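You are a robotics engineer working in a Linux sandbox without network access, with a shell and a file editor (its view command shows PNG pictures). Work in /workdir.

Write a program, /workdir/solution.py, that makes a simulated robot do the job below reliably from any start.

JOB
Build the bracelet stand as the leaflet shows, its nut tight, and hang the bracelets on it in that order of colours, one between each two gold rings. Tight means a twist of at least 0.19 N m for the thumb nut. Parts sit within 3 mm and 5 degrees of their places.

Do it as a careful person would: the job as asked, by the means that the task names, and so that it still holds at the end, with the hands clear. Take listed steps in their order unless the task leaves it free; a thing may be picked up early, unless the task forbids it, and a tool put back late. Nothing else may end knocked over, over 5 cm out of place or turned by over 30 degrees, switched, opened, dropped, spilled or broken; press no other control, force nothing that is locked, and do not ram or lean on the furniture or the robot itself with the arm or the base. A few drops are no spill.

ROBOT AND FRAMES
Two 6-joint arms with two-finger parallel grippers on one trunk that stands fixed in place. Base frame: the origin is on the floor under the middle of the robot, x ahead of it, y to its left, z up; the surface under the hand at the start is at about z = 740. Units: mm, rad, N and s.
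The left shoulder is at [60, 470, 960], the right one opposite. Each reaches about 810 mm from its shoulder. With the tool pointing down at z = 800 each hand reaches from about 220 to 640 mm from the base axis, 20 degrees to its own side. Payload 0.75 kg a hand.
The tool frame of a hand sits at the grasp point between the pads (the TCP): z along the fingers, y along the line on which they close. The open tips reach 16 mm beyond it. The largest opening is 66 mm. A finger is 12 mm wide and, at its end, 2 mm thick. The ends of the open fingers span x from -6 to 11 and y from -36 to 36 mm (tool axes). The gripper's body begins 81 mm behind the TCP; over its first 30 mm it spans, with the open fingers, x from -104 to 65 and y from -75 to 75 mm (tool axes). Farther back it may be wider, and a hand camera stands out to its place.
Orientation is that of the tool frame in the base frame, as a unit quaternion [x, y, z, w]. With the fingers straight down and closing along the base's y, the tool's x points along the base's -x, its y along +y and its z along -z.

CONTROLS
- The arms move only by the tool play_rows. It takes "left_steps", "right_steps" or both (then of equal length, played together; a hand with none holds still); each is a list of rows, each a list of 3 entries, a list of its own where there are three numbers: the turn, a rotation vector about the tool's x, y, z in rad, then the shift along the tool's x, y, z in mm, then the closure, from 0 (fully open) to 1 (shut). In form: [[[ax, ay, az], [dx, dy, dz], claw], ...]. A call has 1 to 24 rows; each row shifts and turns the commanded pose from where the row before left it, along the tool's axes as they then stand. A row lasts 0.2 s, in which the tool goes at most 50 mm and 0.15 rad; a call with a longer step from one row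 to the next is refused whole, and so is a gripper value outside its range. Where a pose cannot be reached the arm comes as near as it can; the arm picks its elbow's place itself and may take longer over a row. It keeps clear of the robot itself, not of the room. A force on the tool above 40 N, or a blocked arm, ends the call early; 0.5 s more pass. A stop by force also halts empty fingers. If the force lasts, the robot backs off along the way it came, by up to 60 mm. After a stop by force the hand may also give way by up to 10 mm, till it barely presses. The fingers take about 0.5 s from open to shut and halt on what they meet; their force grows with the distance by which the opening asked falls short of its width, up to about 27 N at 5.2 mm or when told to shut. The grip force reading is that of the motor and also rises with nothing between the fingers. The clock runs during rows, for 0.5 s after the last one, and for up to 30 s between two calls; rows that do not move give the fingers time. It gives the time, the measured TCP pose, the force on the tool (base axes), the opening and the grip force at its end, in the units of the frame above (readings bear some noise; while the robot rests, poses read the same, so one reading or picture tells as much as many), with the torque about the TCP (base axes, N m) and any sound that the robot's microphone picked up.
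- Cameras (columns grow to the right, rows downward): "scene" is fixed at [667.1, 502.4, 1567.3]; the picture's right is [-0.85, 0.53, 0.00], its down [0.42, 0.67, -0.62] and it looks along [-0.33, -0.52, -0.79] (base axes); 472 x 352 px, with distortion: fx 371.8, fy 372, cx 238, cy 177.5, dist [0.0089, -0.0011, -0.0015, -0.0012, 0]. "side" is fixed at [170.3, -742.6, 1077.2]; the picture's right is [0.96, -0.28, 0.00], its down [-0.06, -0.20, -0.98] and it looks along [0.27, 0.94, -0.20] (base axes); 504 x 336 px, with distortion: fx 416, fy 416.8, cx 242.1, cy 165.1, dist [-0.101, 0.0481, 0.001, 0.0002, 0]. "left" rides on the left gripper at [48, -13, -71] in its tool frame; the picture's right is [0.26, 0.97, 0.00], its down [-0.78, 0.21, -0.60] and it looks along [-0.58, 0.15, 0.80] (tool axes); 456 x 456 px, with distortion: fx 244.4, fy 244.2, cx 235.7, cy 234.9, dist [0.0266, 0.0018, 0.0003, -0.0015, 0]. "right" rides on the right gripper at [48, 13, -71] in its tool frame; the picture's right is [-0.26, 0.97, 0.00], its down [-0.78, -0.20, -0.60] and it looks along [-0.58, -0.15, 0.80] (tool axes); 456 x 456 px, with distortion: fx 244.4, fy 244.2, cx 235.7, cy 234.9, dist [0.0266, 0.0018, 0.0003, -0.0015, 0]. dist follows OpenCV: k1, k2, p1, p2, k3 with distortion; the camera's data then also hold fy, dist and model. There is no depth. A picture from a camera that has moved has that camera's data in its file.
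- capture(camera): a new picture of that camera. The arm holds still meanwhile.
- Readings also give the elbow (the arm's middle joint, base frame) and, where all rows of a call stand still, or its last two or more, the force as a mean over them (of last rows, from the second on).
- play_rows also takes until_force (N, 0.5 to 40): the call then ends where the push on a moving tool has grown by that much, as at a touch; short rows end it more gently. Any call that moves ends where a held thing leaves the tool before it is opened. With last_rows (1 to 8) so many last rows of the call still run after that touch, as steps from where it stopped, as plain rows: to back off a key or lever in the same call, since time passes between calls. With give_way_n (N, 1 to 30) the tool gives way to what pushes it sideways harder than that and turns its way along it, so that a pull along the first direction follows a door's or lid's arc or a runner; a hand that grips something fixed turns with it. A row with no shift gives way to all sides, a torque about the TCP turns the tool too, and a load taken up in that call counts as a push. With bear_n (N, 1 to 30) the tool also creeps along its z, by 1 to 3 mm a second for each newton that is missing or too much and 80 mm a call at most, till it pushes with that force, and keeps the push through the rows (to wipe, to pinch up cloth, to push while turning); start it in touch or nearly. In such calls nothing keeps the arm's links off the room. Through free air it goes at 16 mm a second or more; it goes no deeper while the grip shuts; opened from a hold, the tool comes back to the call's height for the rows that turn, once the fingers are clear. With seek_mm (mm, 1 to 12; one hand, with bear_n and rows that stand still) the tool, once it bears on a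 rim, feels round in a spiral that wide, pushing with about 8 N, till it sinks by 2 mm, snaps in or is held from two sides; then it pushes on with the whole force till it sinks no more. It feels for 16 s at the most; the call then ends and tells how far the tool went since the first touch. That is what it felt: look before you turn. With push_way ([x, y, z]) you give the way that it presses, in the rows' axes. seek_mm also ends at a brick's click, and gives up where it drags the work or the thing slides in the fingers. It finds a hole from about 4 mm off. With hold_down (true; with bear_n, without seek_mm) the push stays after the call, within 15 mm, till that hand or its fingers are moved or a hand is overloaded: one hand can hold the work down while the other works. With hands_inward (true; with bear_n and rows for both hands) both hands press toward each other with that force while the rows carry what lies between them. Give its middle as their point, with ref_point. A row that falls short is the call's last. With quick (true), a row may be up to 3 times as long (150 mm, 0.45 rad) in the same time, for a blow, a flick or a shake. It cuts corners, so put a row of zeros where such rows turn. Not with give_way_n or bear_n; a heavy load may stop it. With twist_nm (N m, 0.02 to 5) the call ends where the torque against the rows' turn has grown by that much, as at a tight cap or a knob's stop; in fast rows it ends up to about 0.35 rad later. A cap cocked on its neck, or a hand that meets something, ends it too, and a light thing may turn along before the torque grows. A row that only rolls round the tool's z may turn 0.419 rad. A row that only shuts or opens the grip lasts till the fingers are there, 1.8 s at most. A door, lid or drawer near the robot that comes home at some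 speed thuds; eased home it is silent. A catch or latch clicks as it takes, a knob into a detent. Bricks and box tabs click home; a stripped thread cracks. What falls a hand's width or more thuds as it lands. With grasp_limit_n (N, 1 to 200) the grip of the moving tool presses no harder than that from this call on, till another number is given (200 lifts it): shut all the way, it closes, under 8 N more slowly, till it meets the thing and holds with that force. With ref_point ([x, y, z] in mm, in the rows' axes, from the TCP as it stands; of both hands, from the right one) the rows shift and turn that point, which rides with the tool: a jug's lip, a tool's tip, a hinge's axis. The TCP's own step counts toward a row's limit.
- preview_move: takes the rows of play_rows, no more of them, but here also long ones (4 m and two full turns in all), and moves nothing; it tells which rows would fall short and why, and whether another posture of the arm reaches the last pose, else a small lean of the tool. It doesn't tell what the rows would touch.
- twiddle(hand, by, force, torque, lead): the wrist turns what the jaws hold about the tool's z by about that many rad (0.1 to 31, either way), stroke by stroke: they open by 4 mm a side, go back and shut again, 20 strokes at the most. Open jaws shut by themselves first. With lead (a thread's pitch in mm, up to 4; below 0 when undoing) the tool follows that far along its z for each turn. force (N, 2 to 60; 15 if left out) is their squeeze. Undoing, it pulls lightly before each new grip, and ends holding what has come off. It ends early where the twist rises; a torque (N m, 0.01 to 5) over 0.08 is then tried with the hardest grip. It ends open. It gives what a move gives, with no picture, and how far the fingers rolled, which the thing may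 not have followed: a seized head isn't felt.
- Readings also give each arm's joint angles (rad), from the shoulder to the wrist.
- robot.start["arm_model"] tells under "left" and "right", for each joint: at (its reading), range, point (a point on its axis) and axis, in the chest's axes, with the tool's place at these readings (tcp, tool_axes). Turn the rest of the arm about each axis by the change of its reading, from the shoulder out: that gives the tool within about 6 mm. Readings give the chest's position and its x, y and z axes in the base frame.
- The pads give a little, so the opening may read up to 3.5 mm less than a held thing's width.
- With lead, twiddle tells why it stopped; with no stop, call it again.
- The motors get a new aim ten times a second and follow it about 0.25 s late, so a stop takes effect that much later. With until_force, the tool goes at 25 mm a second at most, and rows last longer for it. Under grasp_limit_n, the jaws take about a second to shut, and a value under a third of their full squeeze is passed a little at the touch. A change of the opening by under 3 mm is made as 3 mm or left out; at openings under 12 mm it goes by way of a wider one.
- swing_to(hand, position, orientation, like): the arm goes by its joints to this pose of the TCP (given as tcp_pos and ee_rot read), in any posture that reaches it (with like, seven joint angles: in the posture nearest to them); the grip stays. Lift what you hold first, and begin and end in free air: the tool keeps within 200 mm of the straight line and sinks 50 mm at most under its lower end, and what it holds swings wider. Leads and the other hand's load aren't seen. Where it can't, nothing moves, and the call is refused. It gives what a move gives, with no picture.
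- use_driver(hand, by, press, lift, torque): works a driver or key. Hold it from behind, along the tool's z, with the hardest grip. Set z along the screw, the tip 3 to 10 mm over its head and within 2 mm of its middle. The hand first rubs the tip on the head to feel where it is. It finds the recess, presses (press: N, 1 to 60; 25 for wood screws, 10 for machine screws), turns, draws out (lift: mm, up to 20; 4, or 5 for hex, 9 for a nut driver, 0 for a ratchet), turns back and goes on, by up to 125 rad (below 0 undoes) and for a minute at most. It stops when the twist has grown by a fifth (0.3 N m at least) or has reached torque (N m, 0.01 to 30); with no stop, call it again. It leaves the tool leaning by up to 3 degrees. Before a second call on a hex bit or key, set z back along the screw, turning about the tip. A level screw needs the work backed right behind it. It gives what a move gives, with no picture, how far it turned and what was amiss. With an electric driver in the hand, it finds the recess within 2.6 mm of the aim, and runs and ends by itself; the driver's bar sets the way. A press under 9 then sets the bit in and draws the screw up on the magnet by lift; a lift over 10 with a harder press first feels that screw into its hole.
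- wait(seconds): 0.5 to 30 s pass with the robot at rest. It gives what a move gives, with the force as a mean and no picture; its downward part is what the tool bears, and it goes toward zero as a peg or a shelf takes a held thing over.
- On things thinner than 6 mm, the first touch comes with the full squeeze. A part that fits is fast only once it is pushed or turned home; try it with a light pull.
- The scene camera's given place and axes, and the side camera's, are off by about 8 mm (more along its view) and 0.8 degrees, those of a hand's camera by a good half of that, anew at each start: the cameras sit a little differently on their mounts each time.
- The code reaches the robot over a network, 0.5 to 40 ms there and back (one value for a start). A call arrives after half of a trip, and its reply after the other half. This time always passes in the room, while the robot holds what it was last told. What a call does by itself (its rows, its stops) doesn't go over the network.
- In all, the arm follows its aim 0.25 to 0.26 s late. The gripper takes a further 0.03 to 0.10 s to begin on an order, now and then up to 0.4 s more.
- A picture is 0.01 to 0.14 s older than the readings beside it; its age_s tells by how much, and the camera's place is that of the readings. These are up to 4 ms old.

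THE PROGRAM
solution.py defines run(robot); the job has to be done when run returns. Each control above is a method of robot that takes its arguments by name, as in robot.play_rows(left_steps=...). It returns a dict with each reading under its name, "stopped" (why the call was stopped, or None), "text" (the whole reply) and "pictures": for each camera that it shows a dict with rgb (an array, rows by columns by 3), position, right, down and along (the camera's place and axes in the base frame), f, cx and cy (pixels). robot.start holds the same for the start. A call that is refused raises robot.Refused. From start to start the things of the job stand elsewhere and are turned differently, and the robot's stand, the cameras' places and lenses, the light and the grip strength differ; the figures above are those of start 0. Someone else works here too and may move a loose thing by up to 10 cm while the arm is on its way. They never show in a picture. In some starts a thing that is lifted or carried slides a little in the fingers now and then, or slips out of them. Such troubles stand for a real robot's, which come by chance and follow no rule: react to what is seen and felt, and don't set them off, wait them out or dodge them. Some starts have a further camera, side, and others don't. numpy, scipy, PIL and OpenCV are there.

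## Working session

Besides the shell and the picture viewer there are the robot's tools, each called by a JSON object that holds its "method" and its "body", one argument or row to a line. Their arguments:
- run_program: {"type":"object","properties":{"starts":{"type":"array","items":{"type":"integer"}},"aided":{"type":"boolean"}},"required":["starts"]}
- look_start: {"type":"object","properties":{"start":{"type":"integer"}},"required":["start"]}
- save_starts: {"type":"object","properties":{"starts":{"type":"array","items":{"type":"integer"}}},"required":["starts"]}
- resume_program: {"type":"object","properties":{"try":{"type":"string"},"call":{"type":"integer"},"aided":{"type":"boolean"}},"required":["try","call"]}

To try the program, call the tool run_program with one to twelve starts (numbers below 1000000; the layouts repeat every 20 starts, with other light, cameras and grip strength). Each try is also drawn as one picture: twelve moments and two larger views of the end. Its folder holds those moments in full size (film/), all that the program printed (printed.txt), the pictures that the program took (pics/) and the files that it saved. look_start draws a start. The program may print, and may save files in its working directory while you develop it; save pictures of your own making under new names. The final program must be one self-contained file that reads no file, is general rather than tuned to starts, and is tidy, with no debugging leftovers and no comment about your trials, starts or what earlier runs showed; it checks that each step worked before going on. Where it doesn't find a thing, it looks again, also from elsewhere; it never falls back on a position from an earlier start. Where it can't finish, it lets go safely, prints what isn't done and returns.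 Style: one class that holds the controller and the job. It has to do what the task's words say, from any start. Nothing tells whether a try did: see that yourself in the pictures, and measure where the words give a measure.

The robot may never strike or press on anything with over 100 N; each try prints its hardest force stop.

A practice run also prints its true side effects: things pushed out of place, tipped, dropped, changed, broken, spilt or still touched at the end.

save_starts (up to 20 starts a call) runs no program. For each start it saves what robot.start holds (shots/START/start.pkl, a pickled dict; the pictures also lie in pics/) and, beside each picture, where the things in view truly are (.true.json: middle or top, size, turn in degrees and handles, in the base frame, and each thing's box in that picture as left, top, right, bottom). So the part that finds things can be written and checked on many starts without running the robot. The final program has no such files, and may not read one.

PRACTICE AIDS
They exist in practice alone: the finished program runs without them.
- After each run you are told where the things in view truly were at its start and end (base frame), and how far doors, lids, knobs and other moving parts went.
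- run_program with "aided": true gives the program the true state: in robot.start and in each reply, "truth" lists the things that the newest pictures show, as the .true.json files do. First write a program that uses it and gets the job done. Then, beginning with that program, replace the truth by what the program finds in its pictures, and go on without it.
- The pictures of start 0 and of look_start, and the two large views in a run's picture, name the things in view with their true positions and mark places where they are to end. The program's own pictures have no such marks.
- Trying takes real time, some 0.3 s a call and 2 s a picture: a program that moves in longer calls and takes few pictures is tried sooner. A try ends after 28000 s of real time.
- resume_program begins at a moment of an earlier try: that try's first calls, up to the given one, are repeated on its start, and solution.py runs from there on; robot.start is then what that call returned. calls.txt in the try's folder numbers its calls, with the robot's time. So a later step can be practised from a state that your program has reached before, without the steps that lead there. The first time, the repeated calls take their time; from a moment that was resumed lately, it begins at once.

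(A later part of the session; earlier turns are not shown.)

```bash
cd /workdir; cat src/a_geometry.py
```

```text
"""Builds the bracelet stand and hangs the bracelets on it. Units: mm, rad, N, s."""
from contextlib import suppress
from itertools import product
from operator import itemgetter
from types import SimpleNamespace

import cv2
import numpy as np
from numpy.linalg import norm
from scipy.ndimage import gaussian_filter1d
from scipy.optimize import linear_sum_assignment
from scipy.sparse.csgraph import dijkstra
from scipy.spatial import ConvexHull, KDTree
from scipy.spatial.transform import Rotation

# ---------------------------------------------------------------- poses (4 x 4 matrices)

UP = np.array([0., 0., 1.])
DEG = np.pi / 180


def pose(place=(0, 0, 0), axes=np.eye(3)):
    matrix = np.eye(4)
    matrix[:3, :3], matrix[:3, 3] = axes, place
    return matrix


def cross_matrix(v):
    return np.array([[0, -v[2], v[1]], [v[2], 0, -v[0]], [-v[1], v[0], 0]])


def turn(*vector):
    """The rotation matrix of a rotation vector."""
    angle = norm(vector) + 1e-12
    k = cross_matrix(vector) / angle
    return np.eye(3) + np.sin(angle) * k + (1 - np.cos(angle)) * k @ k


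def inverse(a):
    return pose(-a[:3, :3].T @ a[:3, 3], a[:3, :3].T)


def motion(vector):
    """The pose of a six-vector: a shift and a rotation vector."""
    return pose(vector[:3], turn(*vector[3:]))


def between(a, b):
    """The six-vector that leads from pose a to pose b, in the axes of a."""
    step = inverse(a) @ b
    return np.r_[step[:3, 3], Rotation.from_matrix(step[:3, :3]).as_rotvec()]


def apply(a, points):
    return np.asarray(points, float) @ a[:3, :3].T + a[:3, 3]


def adjoint(a):
    axes = a[:3, :3]
    return np.block([[axes, cross_matrix(a[:3, 3]) @ axes], [np.zeros((3, 3)), axes]])


def raised(a, height):
    return pose(UP * height) @ a


def spun(degrees):
    return pose(axes=turn(0, 0, degrees * DEG))


def yaw_of(a, axis=0):
    """The heading of an axis of a pose, in degrees."""
    return np.arctan2(a[1, axis], a[0, axis]) / DEG


def unit(v):
    return v / (norm(v, axis=-1, keepdims=True) + 1e-12)


def tool_axes(yaw, pitch, roll=0):
    """Fingers leaning from straight down by pitch, toward yaw, then rolled. In degrees."""
    return (turn(0, 0, yaw * DEG) @ turn(0, -pitch * DEG, 0) @ np.diag([-1., 1., -1.])
            @ turn(0, 0, roll * DEG))


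def spread(shift, angle):
    """The covariance of a pose, from standard deviations in mm and degrees."""
    return np.diag(np.r_[np.ones(3) * shift, np.ones(3) * angle * DEG] ** 2)


# ---------------------------------------------------------------- the arms

HANDS = ('left', 'right')
SIDE = {'left': 1, 'right': -1}
OTHER = {'left': 'right', 'right': 'left'}
SHOULDER = {hand: np.array([60., 470. * SIDE[hand], 960.]) for hand in HANDS}
JOINT_SIGNS = {'left': np.array([-1, 1, 1, -1, 1, -1]), 'right': np.ones(6)}
JOINT_LOW = np.array([-3.0, -1.78, 0.06, -3.0, 0.12, -3.0])
JOINT_HIGH = np.array([3.0, 1.21, 3.05, 3.0, 2.17, 3.0])
UPPER_ARM = np.array([60., 0., 300.])
FOREARM = 300.
WRIST_TO_TCP = 199.8
WIDEST = 66.
PINCH = np.array([4., 0., 15.])


def chain(hand, q):
    """The tool's pose at the joint angles q, each joint's axis, and a point on each axis."""
    waist = turn(0, 0, q[0])
    upper, lower = waist @ turn(0, q[1], 0), waist @ turn(0, q[1] + q[2], 0)
    rolled = lower @ turn(0, 0, q[3])
    tool = rolled @ turn(0, q[4], 0) @ turn(0, 0, q[5])
    elbow = SHOULDER[hand] + upper @ UPPER_ARM
    wrist = elbow + lower[:, 2] * FOREARM
    axes = np.array([UP, waist[:, 1], waist[:, 1], lower[:, 2], rolled[:, 1], tool[:, 2]])
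    points = np.array([SHOULDER[hand], SHOULDER[hand], elbow, wrist, wrist, wrist])
    return pose(wrist + tool[:, 2] * WRIST_TO_TCP, tool), axes, points


def stretch(hand, tool):
    """How far the wrist is from the shoulder."""
    return norm(apply(tool, [0, 0, -WRIST_TO_TCP]) - SHOULDER[hand])


def joint_angles(hand, tool):
    """The joint angles for a tool pose, or None. The wrist always bends the same way, because the
    arm cannot be led through the posture in which it is straight."""
    wrist = apply(tool, [0, 0, -WRIST_TO_TCP]) - SHOULDER[hand]
    span, upper = norm(wrist), norm(UPPER_ARM)
    if not 150 < span < 603:
        return None
    waist, lean = np.arctan2(wrist[1], wrist[0]), np.arccos(wrist[2] / span)
    shoulder = (lean - np.arccos((upper ** 2 + span ** 2 - FOREARM ** 2) / (2 * upper * span))
                - np.arctan2(UPPER_ARM[0], UPPER_ARM[2]))
    forearm = lean + np.arccos((FOREARM ** 2 + span ** 2 - upper ** 2) / (2 * FOREARM * span))
    rest = (turn(0, 0, waist) @ turn(0, forearm, 0)).T @ tool[:3, :3]
    q = np.array([waist, shoulder, forearm - shoulder, np.arctan2(rest[1, 2], rest[0, 2]),
                  np.arccos(np.clip(rest[2, 2], -1, 1)), np.arctan2(rest[2, 1], -rest[2, 0])])
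    return q if np.all((JOINT_LOW < q) & (q < JOINT_HIGH)) else None


def spare_angle(q):
    """How far the joints keep from their limits."""
    return np.minimum(q - JOINT_LOW, JOINT_HIGH - q).min()


def reaching(hand, tool):
    """Joint angles that bring the fingertips to their place in a tool pose. Where the arm is a
    little too short for it, the tool leans."""
    for _ in range(3):
        wrist = -PINCH - WRIST_TO_TCP * UP
        lever = np.cross(wrist, unit(apply(inverse(tool), SHOULDER[hand]) - PINCH - wrist))
        angle = np.clip((stretch(hand, tool) - 602) / (norm(lever) + 1), 0, 3 * DEG)
        tool = tool @ pose(PINCH, turn(*unit(lever) * angle)) @ pose(-PINCH)
    q = joint_angles(hand, tool)
    if q is None:
        raise Mishap('a place is out of reach')
    return q


def weight_torques(hand, q):
    """About what the arm's own weight asks of each joint (N m)."""
    tool, axes, points = chain(hand, q)
    shoulder, elbow, wrist = points[1:4]
    links = ((0.8, 0.3 * shoulder + 0.7 * elbow, 2), (0.75, 0.45 * elbow + 0.55 * wrist, 3),
             (0.95, apply(tool, [-12, 0, -125]), 6))
    torques = np.zeros(6)
    for mass, centre, joints in links:
        lever = centre - points[:joints]
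        torques[:joints] += 9.81e-3 * mass * (lever[:, 0] * axes[:joints, 1]
                                              - lever[:, 1] * axes[:joints, 0])
    return torques


# ---------------------------------------------------------------- shapes

PLANES = 14
BEAD_RADIUS, RING_RADIUS, BEADS = 4.8, 32.7, 20


def corners(x, y, z):
    """The corners of a box. Each extent is a pair of limits or a half width."""
    return np.array(list(product(*[e if np.ndim(e) else (-e, e) for e in (x, y, z)])), float)


def box_edges(x, y, z, bottom=True):
    c = corners(x, y, z)
    return [(c[i], c[i | bit]) for i in range(8) for bit in (1, 2, 4)
            if not i & bit and (bottom or (i | bit) & 1)]


def outline(points):
    return list(zip(points, np.roll(points, -1, axis=0)))


def rectangle(x, y, z):
    return outline(corners(x, y, (z, z))[[0, 2, 6, 4]])


def circle(radius, axis, at, count=24):
    """Points round the y (1) or z (2) axis, at a place along it."""
    angles = np.arange(count) * 2 * np.pi / count
    return np.insert(radius * np.c_[np.cos(angles), np.sin(angles)], axis, at, axis=1)


def drum(radius, axis, start, end):
    return np.vstack([circle(radius, axis, start, 12), circle(radius, axis, end, 12)])


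def around(centre, half):
    return centre - half, centre + half


def skin(points, spacing):
    """Points on the surface of the convex hull of points."""
    found = [points]
    for triangle in points[ConvexHull(points).simplices]:
        n = int(norm(triangle - np.roll(triangle, 1, axis=0), axis=1).max() / spacing) + 1
        found.append(np.array([(i, j, n - i - j) for i in range(n + 1)
                               for j in range(n + 1 - i)]) @ triangle / n)
    found = np.vstack(found)
    return found[np.unique(np.round(found / spacing), axis=0, return_index=True)[1].tolist()
                 + list(range(len(points)))]


def shape(solids=(), edges=(), rods=(), beads=(), spacing=6):
    """A rigid thing: convex solids and beads that hide and collide, and what a camera sees of it.

    Edges are pairs of points; rods (two points and a radius) and beads show their outlines."""
    beads = np.reshape(beads, (-1, 3))
    planes = np.tile([0, 0, 0, -1e6], (len(solids) + len(beads), PLANES, 1))
    centres = [(points.min(0) + points.max(0)) / 2 for points in solids]
    for k, points in enumerate(solids):
        faces = np.unique(ConvexHull(points).equations.round(4), axis=0)
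        planes[k, :len(faces)] = faces
    radii = [norm(points - centre, axis=1).max() for points, centre in zip(solids, centres)]
    points = [skin(points, spacing) for points in solids]
    points += [beads + BEAD_RADIUS * way for way in np.r_[np.eye(3), -np.eye(3)]]
    return SimpleNamespace(planes=planes, centres=np.array(centres + list(beads)),
                           radii=np.array(radii + [BEAD_RADIUS] * len(beads)),
                           size=norm(np.ptp(np.vstack(points), axis=0)),
                           points=np.vstack(points), edges=np.reshape(edges, (-1, 2, 3)),
                           rods=[(np.array(a), np.array(b), r) for a, b, r in rods], beads=beads)


# The kit. The board's origin is on its mat, the foot's at the mouth of its hole, the post's at its
# lower end, and that of every other part in its middle.
TABLE = -12.
FOOT_HEIGHT, HOLE_DEPTH = 26., 20.
SHAFT_TOP, TENON_TOP, STUD_TOP = 135., 173., 185.
GOLD_RINGS = (23., 55., 87., 119.)
NUT_SEAT = 28.
RACK_X, RACK_TOP, RING_HEIGHT = -8., 28., 40.
SLOTS = (145., 195., 245., -145., -195., -245.)
ON_BOARD = {'foot': (60, 0, FOOT_HEIGHT), 'post': (103, -210, 2), 'bar': (-105, 0, 28)}


def board_edge(x, y):
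    """How far a place lies beyond the board's edge."""
    return np.maximum(abs(x) - 140, abs(y) - 290)


def resting_poses(x, y, half, yaws):
    """How a small square part may lie near a place, each way with its covariance: flat on the board,
    flat on the table, or leaning from the board's edge down to the table."""
    beyond = board_edge(x, y)
    outward = np.array([np.sign(x), 0, 0] if beyond == abs(x) - 140 else [0, np.sign(y), 0])
    edge = pose((x, y, 0) - beyond * outward, np.c_[outward, np.cross(UP, outward), UP])
    for yaw in yaws:
        reach = half * (abs(np.cos(yaw * DEG)) + abs(np.sin(yaw * DEG)))
        ways = [(-out, 8, 0) for out in range(3, 300, 9)]
        ways += [(reach + out, 8 + TABLE, 0) for out in range(3, 300, 9)]
        ways += [(-TABLE / np.tan(tilt) - reach * np.cos(tilt) + 8 * np.sin(tilt),
                  TABLE + reach * np.sin(tilt) + 8 * np.cos(tilt), tilt)
                 for tilt in np.array([19, 25, 32, 40]) * DEG]
        for out, z, tilt in ways:
            if abs(out - beyond) < 12:
                doubt = spread((1.5, 5, 0.7), (3, 3, 7)) if tilt else spread((3, 5, 0.3), (0.3, 0.3, 7))
                axes = adjoint(spun(-yaw))
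                yield edge @ pose((out, 0, z), turn(0, tilt, 0)) @ spun(yaw), axes @ doubt @ axes.T


def board_shape():
    blocks = [(around(RACK_X, 47), around(195 * s, 70), (0, RACK_TOP)) for s in (1, -1)]
    blocks += [(around(103, 25), around(-210, 25), (0, 22))]
    blocks += [(around(-105 + 24.5 * a, 3.5), around(71 * b, 6), (0, 30))
               for a, b in product((1, -1), repeat=2)]
    edges = rectangle(138, 287.5, 0)
    edges += [edge for block in blocks for edge in box_edges(*block, bottom=False)]
    edges += [edge for y in SLOTS
              for edge in rectangle(around(RACK_X, 39.3), around(y, 5.9), RACK_TOP)]
    blocks += [(around(-105, 20), around(y, 8), (0, 7)) for y in (-71, 0, 71)]
    return shape([corners(*block) for block in blocks + [(140, 290, (TABLE, 0))]], edges,
                 spacing=40)


def bar_shape():
    bands = [s * y + side for s, y, side in product((1, -1), GOLD_RINGS[1:], (1.4, -1.4))]
    edges = box_edges(20, 17, 20) + rectangle(6.65, 6.65, 20) + rectangle(6.65, 6.65, -20)
    edges += [edge for y in bands for edge in outline(circle(20.4, 1, y, 20))]
    return shape([corners(20, 17, 20), drum(20, 1, 17, 128), drum(20, 1, -128, -17)], edges,
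                 [((0, 26 * s, 0), (0, 116 * s, 0), 20) for s in (1, -1)], spacing=8)


def sleeve_shape():
    walls = [(16, (9.6, 16), 8), (16, (-16, -9.6), 8), ((9.6, 16), 16, 8), ((-16, -9.6), 16, 8)]
    return shape([corners(*wall) for wall in walls],
                 box_edges(16, 16, 8) + rectangle(9.6, 9.6, 8) + rectangle(9.6, 9.6, -8))


def post_shape():
    shaft, tenon = (9, 9, (0, SHAFT_TOP)), (6, 6, (SHAFT_TOP, TENON_TOP))
    return shape([corners(*shaft), corners(*tenon), drum(3, 2, TENON_TOP, STUD_TOP)],
                 box_edges(*shaft) + box_edges(*tenon, bottom=False) + outline(circle(2.8, 2, STUD_TOP, 6)),
                 [((0, 0, TENON_TOP), (0, 0, STUD_TOP), 3)])


def nut_shape():
    rims = ((13.2, 8, 16), (13.2, -3, 16), (8.5, -8, 12), (3, 8, 8), (3, -8, 8))
    return shape([drum(13.2, 2, -3, 8), drum(8.5, 2, -8, -3)],
                 [edge for radius, z, count in rims for edge in outline(circle(radius, 2, z, count))],
                 [((0, 0, -3), (0, 0, 8), 13.3), ((0, 0, -8), (0, 0, -3), 8.5)])


SHAPES = {
    'board': board_shape(),
    'foot': shape([corners(50, 80, (-FOOT_HEIGHT, 0))],
                  box_edges(50, 80, (-FOOT_HEIGHT, -0.3), bottom=False) + rectangle(9.65, 9.65, 0),
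                  spacing=40),
    'post': post_shape(),
    'sleeve': sleeve_shape(),
    'bar': bar_shape(),
    'nut': nut_shape(),
}

# The leaflet's order, as each bracelet's place along the bar (to the left of the post).
BAYS = {'green': -39., 'yellow': 39., 'blue': -71., 'orange': 71., 'purple': -103., 'red': 103.}
HUES = {'green': 135, 'yellow': 52, 'blue': 222, 'orange': 25, 'purple': 280, 'red': 358}
SHAPES.update(dict.fromkeys(BAYS, shape(beads=circle(RING_RADIUS, 1, 0, BEADS))))

# The gripper. A finger's shape has its pad at y = 0; it lies on the side of y that its sign tells.
TIP = 16.
FINGER = np.array([(9, -0.1, TIP), (9, 1.6, TIP), (-1, -0.1, TIP), (-1, 1.6, TIP),
                   (19.1, 5.2, -35), (19.1, 24, -35), (-19.2, 4.9, -35), (-19.2, 24, -35),
                   (22, 7.5, -62), (22, 30, -52), (-27, 6.5, -55), (-27, 30, -55)])


def pinching(place, *angles):
    """The tool pose whose fingertips meet at a place; the angles are those of tool_axes."""
    axes = tool_axes(*angles)
    return pose(place - axes @ PINCH, axes)


def hold(width, opening, cost, depth, *pinch):
    """A way to hold a part: the tool's pose in its axes, with the tips a depth beyond the pinch."""
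    return SimpleNamespace(tool=pinching(*pinch) @ pose((0, 0, depth)),
                           width=width, opening=opening, cost=cost)


def spins(count):
    return [spun(360 * k / count) for k in range(count)]


SYMMETRIES = {'post': spins(4), 'sleeve': spins(4), 'bar': spins(2), 'nut': spins(24)}
SYMMETRIES.update(dict.fromkeys(BAYS, [pose(axes=turn(0, 2 * np.pi * k / BEADS, 0)) @ spin
                                       for k in range(BEADS) for spin in spins(2)]))
HOLDS = {
    'post': [hold(25, 45, abs(pitch - 62) / 5, 3, (0, 0, 62), 45, pitch) for pitch in (62, 52, 72)]
    + [hold(18, 40, 3, 3, (0, 0, z), 0, pitch) for z in (62, 85) for pitch in (62, 75)],
    'sleeve': [hold(32, opening, abs(pitch - 52) / 8 + (52 - opening) / 4, 1, (0, 0, z), 0, pitch)
               for pitch in (52, 60, 44, 72, 84, 25, 0) for opening, z in ((52, 1), (42, 1), (40, 4))]
    + [hold(45, opening, 4 + abs(pitch - 52) / 8 + (62 - opening) / 4, 4, (0, 0, z), 45, pitch)
       for pitch in (52, 60, 72, 84, 38) for opening, z in ((62, 2), (54, 4))]
    + [hold(6.4, 17, 2, 0, (0, 12.8 * side, 3), 0, pitch) for pitch in (0, 15) for side in (1, -1)],
    'bar': [hold(40, 62 - (pitch - 32) / 2, (pitch - 32) / 4, 6, (0, 39 * side, 0), 0, pitch, roll)
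            for pitch in (32, 40, 46) for side in (1, -1) for roll in (90, -90)],
    'nut': [hold(26, opening, abs(pitch - 48) / 8 + (44 - opening) / 4, 3, (0, 0, z), 0, pitch)
            for opening, z in ((44, 3), (36, 3), (33, 5.5)) for pitch in (48, 56, 38, 70, 84, 20, 0)],
}
HOLDS.update(dict.fromkeys(BAYS, [hold(9.6, 30, 0, 4, (-RING_RADIUS, 0, 0), 0, 90)]))


def heights(*levels):
    return [pose((0, 0, z)) for z in levels]


# What each part goes onto, and the poses in that thing's axes through which it gets there.
ONTO = {'post': 'foot', 'sleeve': 'post', 'bar': 'post', 'nut': 'bar', **dict.fromkeys(BAYS, 'bar')}
COURSES = {'post': heights(25, 0, -HOLE_DEPTH),
           'sleeve': heights(STUD_TOP + 30, STUD_TOP + 10, STUD_TOP - 15, SHAFT_TOP + 8, 110, 70, 40,
                             HOLE_DEPTH + 8),
           'bar': heights(STUD_TOP + 45, STUD_TOP + 25, TENON_TOP + 20, 175, 162, SHAFT_TOP + 20),
           'nut': heights(65, 50, 38) + [pose((0, 0, 33)) @ spun(-yaw) for yaw in (0, 35, 70)]}
COURSES.update({name: [pose((0, y * np.sign(bay), 0)) for y in (170, 145, 116, abs(bay))]
                + [pose((0, bay, -7.5))] for name, bay in BAYS.items()})

# For the parts that are pushed on: the pose of the course at which the two meet, what the free hand
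# has to see of that, and its line of sight (its widest heading, its dip and its length).
MOUTHS = {'post': (1, corners(10, 10, (0.5, 40)), 60, 30, 140),
          'sleeve': (3, corners(16, 16, (115, 165)), 80, 10, 140),
          'bar': (2, corners(20, 17, (150, 215)), 20, 0, 150),
          'nut': (2, corners(13, 13, (22, 55)), 70, 5, 120)}


def finger_shape(sign):
    points = FINGER * (1, sign, 1)
    knuckle = drum(9.5, 1, 5 * sign, 28 * sign) + (21, 0, -51.5)
    carriage = corners(21, sorted((6 * sign, 29 * sign)), (-81, -55))
    return shape([points[:8], points[4:], knuckle, carriage], points[[[0, 2], [1, 5], [2, 6]]],
                 spacing=4)


def palm_shape(side):
    blocks = [(22, 75, (-111, -81)), ((-66, -20), 18, (-130, -81)), ((-112, -62), 23, (-135, -95)),
              (32, 32, (-225, -111)), ((20, 66), sorted((-2 * side, -27 * side)), (-92, -66))]
    return shape([corners(*block) for block in blocks], spacing=10)


FINGERS = {sign: finger_shape(sign) for sign in (1, -1)}
PALMS = {hand: palm_shape(SIDE[hand]) for hand in HANDS}
LINK = shape([drum(30, 2, 0, FOREARM)], spacing=25)

# What else there is to keep clear of. In the board's axes: the table, the wall, the row of leaflets
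# and the neighbouring job. In the base frame: the robot's own beam and mast.
SURROUNDINGS = shape([corners((-195, 600), (-1500, 620), (TABLE - 60, TABLE)),
                      corners(900, (620, 700), (-300, 900)),
                      np.vstack([corners((195, 400), (-1500, 310), (TABLE, TABLE)),
                                 corners((250, 400), (-1500, 310), (260, 260))]),
                      corners((-195, 600), (-1500, -520), (TABLE, 120))], spacing=900)
TRUNK = shape([corners((-300, 170), 640, (700, 836)), corners((-200, 40), 60, (836, 1700))], spacing=900)


def gather(placed):
    """Joins the solids of several (shape, pose, margin) in the base frame."""
    planes = np.concatenate([thing.planes @ inverse(at) - (0, 0, 0, margin)
                             for thing, at, margin in placed])
    centres = np.concatenate([apply(at, thing.centres) for thing, at, _ in placed])
    radii = np.concatenate([thing.radii + margin for thing, _, margin in placed])
    return planes, centres, radii


def hidden(eye, points, solids):
    """Which points cannot be seen from the eye."""
    planes, centres, radii = solids
    rays, to_centres = points - eye, centres - eye
    lengths = norm(rays, axis=1)
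    along = np.clip(unit(rays) @ to_centres.T, 0, lengths[:, None] - 0.3)
    miss = (to_centres ** 2).sum(1) - 2 * along * (unit(rays) @ to_centres.T) + along ** 2
    ray, solid = np.nonzero(miss < radii ** 2)
    rate = np.einsum('nkc,nc->nk', planes[solid, :, :3], rays[ray]) + 1e-12
    crossing = -(planes[solid] @ np.r_[eye, 1]) / rate
    enters = np.where(rate < 0, crossing, 0).max(1, initial=0)
    leaves = np.where(rate > 0, crossing, 1).min(1, initial=1)
    return np.isin(np.arange(len(points)), ray[enters < leaves])


def gap(points, solids, limit=40.):
    """The least distance from the points to the solids, up to the limit."""
    planes, centres, radii = solids
    near = norm(np.clip(centres, points.min(0), points.max(0)) - centres, axis=1) < radii + limit
    planes, centres, radii = planes[near], centres[near], radii[near]
    squares = (points ** 2).sum(1)[:, None] - 2 * points @ centres.T + (centres ** 2).sum(1)
    point, solid = np.nonzero(squares < (radii + limit) ** 2)
    flat = np.einsum('nkc,nc->nk', planes[solid, :, :3], points[point]) + planes[solid, :, 3]
    ball = np.sqrt(abs(squares[point, solid])) - radii[solid]
    return np.maximum(flat.max(1), ball).min(initial=limit)
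```

```bash
cd /workdir; cat src/b_pictures.py
```

```text
# ---------------------------------------------------------------- pictures

def camera_pose(picture):
    axes = np.array([picture['right'], picture['down'], picture['along']]).T
    return pose(picture['position'], Rotation.from_matrix(axes).as_matrix())


def project(picture, points):
    """The pixels of points given in the camera's axes."""
    x, y = np.moveaxis(points[..., :2] / np.maximum(points[..., 2:], 1e-3), -1, 0)
    k1, k2, p1, p2, k3 = picture['dist']
    r2 = np.minimum(x * x + y * y, 2.5)
    scale = 1 + r2 * (k1 + r2 * (k2 + r2 * k3))
    u = x * scale + 2 * p1 * x * y + p2 * (r2 + 2 * x * x)
    v = y * scale + 2 * p2 * x * y + p1 * (r2 + 2 * y * y)
    return np.stack([picture['f'] * u + picture['cx'], picture['fy'] * v + picture['cy']], -1)


def in_view(picture, points, border=4):
    size = np.array(picture['rgb'].shape[1::-1])
    pixels = project(picture, points)
    return (points[..., 2] > 15) & np.all((pixels > border) & (pixels < size - 1 - border), -1)


def pick(image, pixels):
    pixels = pixels.astype(np.float32)
    return cv2.remap(image, pixels[..., 0], pixels[..., 1], cv2.INTER_LINEAR,
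                     borderMode=cv2.BORDER_REPLICATE)


def hue(colour):
    return cv2.cvtColor(np.float32([[colour]]), cv2.COLOR_RGB2HSV)[0, 0, 0]


def goldness(picture):
    """How golden each pixel is, from 0 to 1."""
    red, green, blue = np.moveaxis(np.log(cv2.GaussianBlur(picture['rgb'], (0, 0), 0.8) + 8.), 2, 0)
    glare = np.clip((green - 5.4) / 0.15, 0, 1)
    return (np.clip((2.5 + 3 * glare) * (green - blue) - 0.6 + 0.3 * glare, 0, 1)
            * (red > green - 0.05) * (red - green < 0.9 * (green - blue)))


def contour(picture, thing, eye, spacing):
    """Points along a shape's edges and outlines as seen from the eye, about spacing pixels apart.

    Also gives their tangents and the number of the line that each lies on."""
    lines = [thing.edges]
    for a, b, radius in thing.rods:
        axis = unit(b - a)
        out = eye - a - axis * ((eye - a) @ axis)
        ratio = min(radius / norm(out), 1)
        for side in (1, -1):
            way = ratio * unit(out) + side * np.sqrt(1 - ratio ** 2) * np.cross(axis, unit(out))
            lines.append([(a + radius * way, b + radius * way)])
    lines = np.concatenate(lines)
    rays = unit(lines - eye)
    counts = (norm(rays[:, 0] - rays[:, 1], axis=1) * picture['f'] / spacing + 0.5).astype(int)
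    line = np.repeat(np.arange(len(lines)), counts)
    share = (np.arange(len(line)) - np.repeat(np.cumsum(counts) - counts, counts) + 1)
    along = (lines[:, 1] - lines[:, 0])[line]
    points, tangents = lines[line, 0] + along * (share / (counts[line] + 1))[:, None], unit(along)
    if len(thing.beads):
        sight = unit(eye - thing.beads)[:, None]
        across = unit(np.cross(sight, (0.3, 0.1, 0.9)))
        ring = circle(1, 2, 0, 10)
        out = ring[:, :1] * across + ring[:, 1:2] * np.cross(sight, across)
        points = (thing.beads[:, None] + BEAD_RADIUS * out).reshape(-1, 3)
        tangents = np.cross(sight, out).reshape(-1, 3)
        line = np.repeat(np.arange(len(thing.beads)), len(ring))
    return points, tangents, line


def image_motion(picture, at, points, tangents):
    """Pixels and normals of contour points of a thing whose pose in the camera is at, and how
    the pixels move with that pose."""
    seen = apply(at, points)
    pixels = project(picture, seen)
    along = unit(project(picture, apply(at, points + 0.1 * tangents)) - pixels)
    slopes = np.concatenate([np.broadcast_to(np.eye(2), (len(seen), 2, 2)),
                             -seen[:, :2, None] / seen[:, 2:, None]], axis=2)
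    slopes = slopes * picture['f'] / seen[:, 2:, None] @ at[:3, :3]
    jacobian = np.concatenate([slopes, np.cross(points[:, None], slopes)], axis=2)
    return pixels, along @ [[0, 1], [-1, 0]], jacobian


def edge_strength(picture, level):
    """Edge strength above its surroundings, for eight normals, at 1 / 2 ** level of full size."""
    if 'strength' not in picture:
        image = cv2.GaussianBlur(np.log(picture['rgb'].astype(np.float32) + 15), (0, 0), 0.7)
        dx, dy = (cv2.Sobel(image, -1, *order, scale=1 / 8) for order in ((1, 0), (0, 1)))
        xx, xy, yy = (cv2.transform(a, np.ones((1, 3))) for a in (dx * dx, dx * dy, dy * dy))
        size = np.sqrt(xx + yy) + 1e-6
        size = size / (size + 0.03 + cv2.GaussianBlur(size, (0, 0), 4)) / size ** 2
        maps = [np.maximum((xx - yy) * np.cos(a) + 2 * xy * np.sin(a), 0) * size
                for a in np.arange(8, dtype=np.float32) * np.float32(np.pi / 4)]
        pyramid = [cv2.GaussianBlur(np.dstack(maps), (0, 0), 0.7)]
        for _ in range(3):
            pyramid.append(cv2.pyrDown(pyramid[-1]))
        picture['strength'] = [(a - cv2.blur(a, (11, 11))) * 1.6 ** k for k, a in enumerate(pyramid)]
    return picture['strength'][level]


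def rough_fits(picture, at, covariance, points, tangents, random):
    """Searches the poses that the covariance allows for those whose contour lies on edges."""
    pixels, normals, jacobian = image_motion(picture, at, points, tangents)
    bins = np.rint(np.arctan2(normals[:, 1], normals[:, 0]) * 8 / np.pi).astype(int) % 8
    moves = (jacobian @ np.linalg.cholesky(covariance)).reshape(-1, 6)
    _, sizes, modes = np.linalg.svd(moves / np.sqrt(len(points)), full_matrices=False)
    blur, tried = max(norm(sizes), 1.), random.normal(size=(2000, 6)) * 1.3 * (sizes > 0.4)
    while True:
        blur *= 0.6
        level = int(np.clip(np.log2(blur / 1.2), 0, 3))
        strength = edge_strength(picture, level)
        shifted = (pixels + (tried @ modes @ moves.T).reshape(len(tried), -1, 2)) / 2 ** level
        u, v = (np.clip(shifted[..., k] + 0.5, 0, strength.shape[1 - k] - 1).astype(int)
                for k in (0, 1))
        score = strength[v, u, bins].mean(1) - 0.001 * (tried ** 2).sum(1)
        best = tried[np.argsort(-score)[:40]]
        if blur < 0.5:
            return at @ motion(np.linalg.cholesky(covariance) @ (best[:5].mean(0) @ modes))
        jitter = np.minimum(0.45 * blur / (sizes + 1e-9), 0.7) * (sizes > 0.4)
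        tried = np.vstack([best, np.repeat(best, 20, axis=0) + random.normal(size=(800, 6)) * jitter])


def find_edges(picture, pixels, normals, reach):
    """Looks along each normal for the likeliest edge within reach: its pixel and its weight."""
    if 'linear' not in picture:
        picture['linear'] = (picture['rgb'].astype(np.float32) / 255) ** 2.2
    steps = np.arange(-reach - 2, reach + 2.1, 0.25)
    line = pixels[:, None] + normals[:, None] * steps[:, None]
    along = (normals @ [[0, 1], [-1, 0]])[:, None]
    profile = sum(pick(picture['linear'], line + k * along) for k in (-1, 0, 1)) / 3
    slope = 4 * norm(gaussian_filter1d(profile, 2, axis=1, order=1), axis=2)
    before, here, after = slope[:, :-2], slope[:, 1:-1], slope[:, 2:]
    steps = steps[1:-1]
    score = ((here >= before) & (here > after) & (abs(steps) <= reach)) * np.sqrt(here) \
        * np.exp(-0.5 * (steps / (0.6 * reach)) ** 2)
    index = np.arange(len(pixels)), score.argmax(1)
    a, b, c = before[index], here[index], after[index]
    found = steps[index[1]] + 0.125 * np.clip((a - c) / (a - 2 * b + c - 1e-12), -1, 1)
    contrast = b / (norm(profile.mean(1), axis=1) + 0.02) * (score[index] > 0)
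    return pixels + normals * found[:, None], np.clip((contrast - 0.05) / 0.15, 0, 1)


def distinctness(pixels, normals, points, line):
    """How much each contour point counts. Lines that fall together in the picture count as one."""
    i, j = KDTree(pixels).query_pairs(4, output_type='ndarray').T
    close = (abs(((pixels[i] - pixels[j]) * normals[i]).sum(1)) < 2) \
        & (abs((normals[i] * normals[j]).sum(1)) > 0.9)
    own = (line[i] == line[j]) | (norm(points[i] - points[j], axis=1) < 2.5)
    same, total = (1 + np.bincount(np.r_[i[some], j[some]], minlength=len(pixels))
                   for some in (close & own, close))
    return same / total


def fine_fit(picture, at, prior, covariance, points, tangents, line):
    """Fits a pose to the edges near its contour.

    Gives the pose, the information and the gradient about the prior, and how many points fitted."""
    stiffness = np.linalg.inv(covariance)
    crowd = np.bincount(line)[line]
    for reach, tolerance in ((3, 1.5), (2.5, 0.9), (2, 0.6), (2, 0.6)):
        pixels, normals, jacobian = image_motion(picture, at, points, tangents)
        found, weights = find_edges(picture, pixels, normals, reach)
        counts = distinctness(pixels, normals, points, line)
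        for _ in range(3):
            pixels, normals, jacobian = image_motion(picture, at, points, tangents)
            rows = np.einsum('nc,nck->nk', normals, jacobian)
            bias = 0.2 ** 2 + (0.12 * norm(rows[:, :3], axis=1)) ** 2
            errors = ((found - pixels) * normals).sum(1)
            agrees = counts * weights / (1 + errors ** 2 / (tolerance ** 2 + bias)) ** 1.5
            weighted = rows.T * agrees * counts / (0.3 ** 2 + bias * (1 + crowd / 2))
            information, offset = weighted @ rows, between(prior, at)
            gradient = weighted @ errors + information @ offset
            at = at @ motion(np.linalg.solve(information + stiffness,
                                             weighted @ errors - stiffness @ offset))
    return SimpleNamespace(pose=at, information=information, gradient=gradient,
                           lasting=lasting_doubt(at, points), strain=offset @ stiffness @ offset,
                           share=agrees.sum() / counts.sum(), count=agrees.sum(), points=counts.sum())


def lasting_doubt(at, points):
    """The covariance of what a fit gets wrong however many points it has: above all the distance
    of a thing, which it takes from its size, and the tilt of a small one."""
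    centre, size = points.mean(0), norm(points.std(0))
    sight, lever = centre - inverse(at)[:3, 3], adjoint(pose(centre))
    along, tilt = np.outer(unit(sight), unit(sight)), min(3.2 / size, 0.3) ** 2
    doubt = spread(0.12, 0.1)
    doubt[:3, :3] += along * (0.025 * norm(sight)) ** 2
    doubt[3:, 3:] += (np.eye(3) - 0.93 * along) * tilt ** 2
    return lever @ doubt @ lever.T
```

```bash
cd /workdir; sed -n 1,270p src/c_core.py
```

```text
# ---------------------------------------------------------------- the job

# How far each joint rests from its aim (mrad): a steady part and its growth with the weight's
# torque, then the play that friction leaves to either side, and its growth.
JOINT_LAG = np.array([(0, 0, 2.2, 0), (-9, 2.2, 2.9, 1.4), (-1, 0, 3, 1.0),
                      (0, 0, 2.2, 0), (1, 0, 2.7, 0), (0, 0, 2, 0)]) / 1000
JOINT_LEVERS = np.array([600, 600, 450, 100, 200, 80])
NEUTRAL = np.array([0, 0, 0, 0, 0.6, 0])
SWAY = np.diag([1.2e-3, 1.2e-3, 1.5e-3, 2.5e-3, 2.5e-3, 2.5e-3]) ** 2
STRAIN = np.diag([2e-3, 2e-3, 3e-3, 8e-3, 8e-3, 6e-3]) ** 2



# Places on the board to look at: first those that cover it, then others in between.
SURVEYS = (((-10, 200), (-10, -200), (120, 200), (120, -200), (-140, 190), (-140, -190), (130, 0), (-100, -1)),
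           ((60, 300), (60, -300), (-80, 310), (-80, -310), (60, 90), (60, -90), (170, 110), (170, -110),
            (170, 300), (170, -300), (-170, 60)))
FOOT_PLAY = spread((1.5, 1.5, 0.01), (0.01, 0.01, 1))
RACKED = spread((1.5, 1, 1), (3, 8, 2))
FLAT = np.diag([1, 1, 0.01, 0.01, 0.01, 1])
IN_FINGERS = spread((1, 0.2, 1), (0.5, 1.5, 0.5))
DETOUR = 20
TIGHT = 0.19
POST_PLAY = spread((0.4, 0.4, 0.3), (1, 1, 2))


class Mishap(Exception):
    """Something did not go as planned."""


class Lost(Mishap):
    """A thing is no longer where it was thought to be."""

    def __init__(self, name):
        super().__init__(f'the {name} is not where it was')
        self.name = name


class StandBuilder:
    """Holds the controller and the job."""

    def __init__(self, robot):
        self.robot, self.reading = robot, robot.start
        self.random = np.random.default_rng(1)
        self.value, self.parent, self.slot, self.shapes = {}, {}, {}, {}
        self.covariance = np.zeros((0, 0))
        self.aim, self.opening, self.lag, self.lag_doubt = {}, {}, {}, {}
        self.touching = dict.fromkeys(HANDS, False)
        self.seats, self.lying, self.done = {}, set(), []
        for hand in HANDS:
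            self.aim[hand], self.opening[hand] = self.read_pose(hand), WIDEST
            self.lag[hand] = JOINT_LAG.copy()
            self.lag_doubt[hand] = np.tile(np.diag([3e-3, 5e-4, 1e-3, 3e-4]) ** 2, (6, 1, 1))
            self.add(hand + ' zero', np.zeros(6), np.diag(np.array([1.5, 1.5, 1.5, 3, 2.5, 2.5]) * DEG) ** 2)
            self.add(hand + ' sag', np.zeros(6), np.diag(np.array([.01, .2, .3, 1, 1, 1]) * DEG) ** 2)
            self.add(hand + ' sway', np.zeros(6), SWAY)
            mount = inverse(self.read_pose(hand)) @ camera_pose(robot.start['pictures'][hand])
            self.add(hand + ' camera', mount, spread(4.5, 0.35), hand)
        self.add('scene camera', camera_pose(robot.start['pictures']['scene']), spread((8, 8, 14), 0.8))

    # ------------------------------------------------------------ where things are
    # One Kalman filter holds the errors of both arms' joints, the cameras' mounts and the pose of
    # every part, each in the axes of what carries it.

    def add(self, name, value, covariance, parent=None, thing=None):
        if name not in self.slot:
            self.slot[name] = slice(len(self.covariance), len(self.covariance) + 6)
            self.covariance = np.pad(self.covariance, (0, 6))
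        slot = self.slot[name]
        self.covariance[slot], self.covariance[:, slot] = 0, 0
        self.covariance[slot, slot] = covariance
        self.value[name], self.parent[name] = value, parent
        if thing:
            self.shapes[name] = thing

    def memory(self):
        return [part.copy() for part in (self.value, self.parent, self.slot, self.shapes, self.covariance)]

    def recall(self, memory):
        self.value, self.parent, self.slot, self.shapes, self.covariance = (part.copy() for part in memory)

    def read_pose(self, hand):
        return pose(self.reading[hand + '_tcp_pos'],
                    Rotation.from_quat(self.reading[hand + '_ee_rot']).as_matrix())

    def read_joints(self, hand):
        return np.delete(self.reading[hand + '_joint angles'], 2) * JOINT_SIGNS[hand]

    def width(self, hand):
        return self.reading[hand + '_gripper_width']

    def joint_error(self, hand, q):
        return (self.value[hand + ' zero'] + self.value[hand + ' sway']
                + self.value[hand + ' sag'] * weight_torques(hand, q))

    def joints(self, hand):
        """The true joint angles, as far as they are known."""
        q = self.read_joints(hand)
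        return q + self.joint_error(hand, q)

    def where(self, name):
        """The pose of a hand, a camera or a part in the base frame."""
        if name is None:
            return np.eye(4)
        if name in HANDS:
            return chain(name, self.joints(name))[0]
        return self.where(self.parent[name]) @ self.value[name]

    def sensitivity(self, name):
        """How the state moves a thing, as twists in the base frame."""
        if name in self.parent:
            twists = self.sensitivity(self.parent[name])
            twists[:, self.slot[name]] += adjoint(self.where(name))
            return twists
        twists = np.zeros((6, len(self.covariance)))
        if name in HANDS:
            q = self.joints(name)
            _, axes, points = chain(name, q)
            screws = np.c_[np.cross(points, axes), axes].T
            twists[:, self.slot[name + ' zero']] = twists[:, self.slot[name + ' sway']] = screws
            twists[:, self.slot[name + ' sag']] = screws * weight_torques(name, q)
        return twists

    def relative(self, name, base):
        """The pose of a thing in the axes of base, and how the state moves it in its own axes."""
        at = self.where(name)
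        return (inverse(self.where(base)) @ at,
                adjoint(inverse(at)) @ (self.sensitivity(name) - self.sensitivity(base)))

    def doubt(self, name, base):
        rows = self.relative(name, base)[1]
        return rows @ self.covariance @ rows.T

    def attach(self, name, parent):
        """From now on the thing moves with the parent."""
        step = np.eye(len(self.covariance))
        self.value[name], step[self.slot[name]] = self.relative(name, parent)
        self.covariance, self.parent[name] = step @ self.covariance @ step.T, parent
        self.lying.discard(name)

    def loosen(self, name, covariance):
        self.covariance[self.slot[name], self.slot[name]] += covariance

    def fade(self, name, kept, rest, play):
        """Lets a thing stray round its rest, within its play."""
        slot, value = self.slot[name], self.value[name]
        self.value[name] = value * kept if rest is None else rest @ motion(between(rest, value) * kept)
        self.covariance[slot] *= kept
        self.covariance[:, slot] *= kept
        self.loosen(name, play * (1 - kept ** 2))

    def update(self, rows, information, gradient):
        shared = self.covariance @ rows.T
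        gain = shared @ np.linalg.inv(np.eye(6) + information @ rows @ shared)
        self.covariance -= gain @ information @ shared.T
        self.covariance = (self.covariance + self.covariance.T) / 2
        change = gain @ gradient
        for name, slot in self.slot.items():
            value = self.value[name]
            self.value[name] = value + change[slot] if value.ndim == 1 else value @ motion(change[slot])

    def held(self, hand):
        return [name for name in self.shapes if self.parent[name] == hand]

    def arm(self, hand, q=None, opening=None):
        """The shapes of an arm with their poses: two fingers, the palm, the forearm."""
        tool, axes, points = chain(hand, self.joints(hand) if q is None else q)
        half = (self.width(hand) if opening is None else opening) / 2
        forearm = pose(points[2], np.c_[np.cross(axes[2], axes[3]), axes[2], axes[3]])
        return [(FINGERS[sign], tool @ pose((0, sign * half, 0))) for sign in (1, -1)] + [
            (PALMS[hand], tool), (LINK, forearm)]

    # ------------------------------------------------------------ seeing

    def screen(self, name, camera, margin=0.3):
        """The solids that may hide a thing from a camera, grown a little where they are others."""
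        placed = [(thing, self.where(other), -0.35 if other == name else margin)
                  for other, thing in self.shapes.items()]
        for hand in HANDS:
            own = hand == self.parent[camera]
            placed += [(thing, at, 0.7 if own else 2.) for thing, at in self.arm(hand)[:2 if own else 4]]
        return gather(placed)

    def visible_contour(self, picture, name, at, solids):
        """The contour points of a thing that the picture shows, if its pose in the camera is at."""
        eye = self.where(picture['camera'])[:3, 3]
        own = self.where(picture['camera']) @ at
        for spacing in (5, 2.5):
            points, tangents, line = contour(picture, self.shapes[name], inverse(at)[:3, 3], spacing)
            keep = np.flatnonzero(in_view(picture, apply(at, points)))
            keep = keep[~hidden(eye, apply(own, points[keep]), solids)]
            if len(keep) > 50:
                break
        return points[keep], tangents[keep], line[keep]

    def fit(self, picture, name, slack, searches=1):
        """Fits a thing to a picture, allowing for it to have moved by the slack."""
        camera, own = picture['camera'], self.value[name]
        prior, rows = self.relative(name, camera)
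        points, tangents, line = self.visible_contour(picture, name, prior, self.screen(name, camera))
        if len(points) < 15:
            return None
        covariance = rows @ self.covariance @ rows.T + slack + spread(0.5, 0.1)
        fits = [fine_fit(picture, prior, prior, covariance, points, tangents, line)]
        for search in range(searches):
            if search and fits[0].share > 0.55:
                break
            some = self.random.permutation(len(points))[:250]
            start = rough_fits(picture, prior, covariance, points[some], tangents[some], self.random)
            self.value[name] = own @ inverse(prior) @ start
            seen = self.visible_contour(picture, name, start, self.screen(name, camera))
            self.value[name] = own
            if len(seen[0]) >= 15:
                fits.append(fine_fit(picture, start, prior, covariance, *seen))
        most = max(fit.points for fit in fits)
        return max(fits, key=lambda fit: (fit.count - 0.3 * fit.points) / most - 0.012 * fit.strain)

    def track(self, picture, name, slack=0, least=0.42):
        """Corrects the estimate by what a picture shows of a thing. Tells whether it is there,
        or None where the picture shows too little."""
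        fit = self.fit(picture, name, slack, searches=3)
        self.note_fit(picture, name, fit)
        if fit and fit.share > least:
            self.take_in(picture, name, fit, slack)
            return True
        return False if fit and fit.points * (0.52 - fit.share) > 10 else None

    def take_in(self, picture, name, fit, slack=0):
        """Updates the estimate by a fit. If the fit surprises, the thing has moved by its slack.
        If that does not explain it either, it counts for less."""
        rows = self.relative(name, picture['camera'])[1]
        covariance = rows @ self.covariance @ rows.T
        noise = np.linalg.inv(fit.information + np.linalg.inv(spread(100, 100)))
        error, noise = noise @ fit.gradient, noise + fit.lasting

        def misfit(doubt):
            return error @ np.linalg.solve(doubt, error)

        def surprise(doubt):
            return misfit(doubt) + np.linalg.slogdet(doubt)[1]

        fit.surprise = misfit(noise + covariance)
        if surprise(noise + covariance) - surprise(noise + covariance + slack) > 12:
            self.loosen(name, slack)
            covariance = covariance + slack
        fit.surprise2 = misfit(noise + covariance)
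        while misfit(noise + covariance) > 20:
            noise = noise * 2
        information = np.linalg.inv(noise)
        self.update(rows, information, information @ error)

    def note_fit(self, picture, name, fit):
        pass

    def find_fingers(self, picture):
        """Tells from the fingers' edges how the camera sits on its hand."""
        hand = self.parent[picture['camera']]
        prior, rows = self.relative(hand, picture['camera'])
        covariance = rows @ self.covariance @ rows.T
        thing = SimpleNamespace(rods=[], beads=[], edges=np.concatenate(
            [FINGERS[sign].edges + (0, sign * self.width(hand) / 2, 0) for sign in (1, -1)]))
        points, tangents, line = contour(picture, thing, inverse(prior)[:3, 3], 6)
        keep = in_view(picture, apply(prior, points), 20)
        points, tangents, line = points[keep], tangents[keep], line[keep]
        fits = [fine_fit(picture, rough_fits(picture, prior, covariance, points, tangents, self.random),
                         prior, covariance, points, tangents, line) for _ in range(3)]
        fit = max(fits, key=lambda fit: fit.share)
        self.note_fit(picture, 'fingers', fit)
        if fit.share > 0.6:
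            self.update(rows, fit.information / 2, fit.gradient / 2)
```

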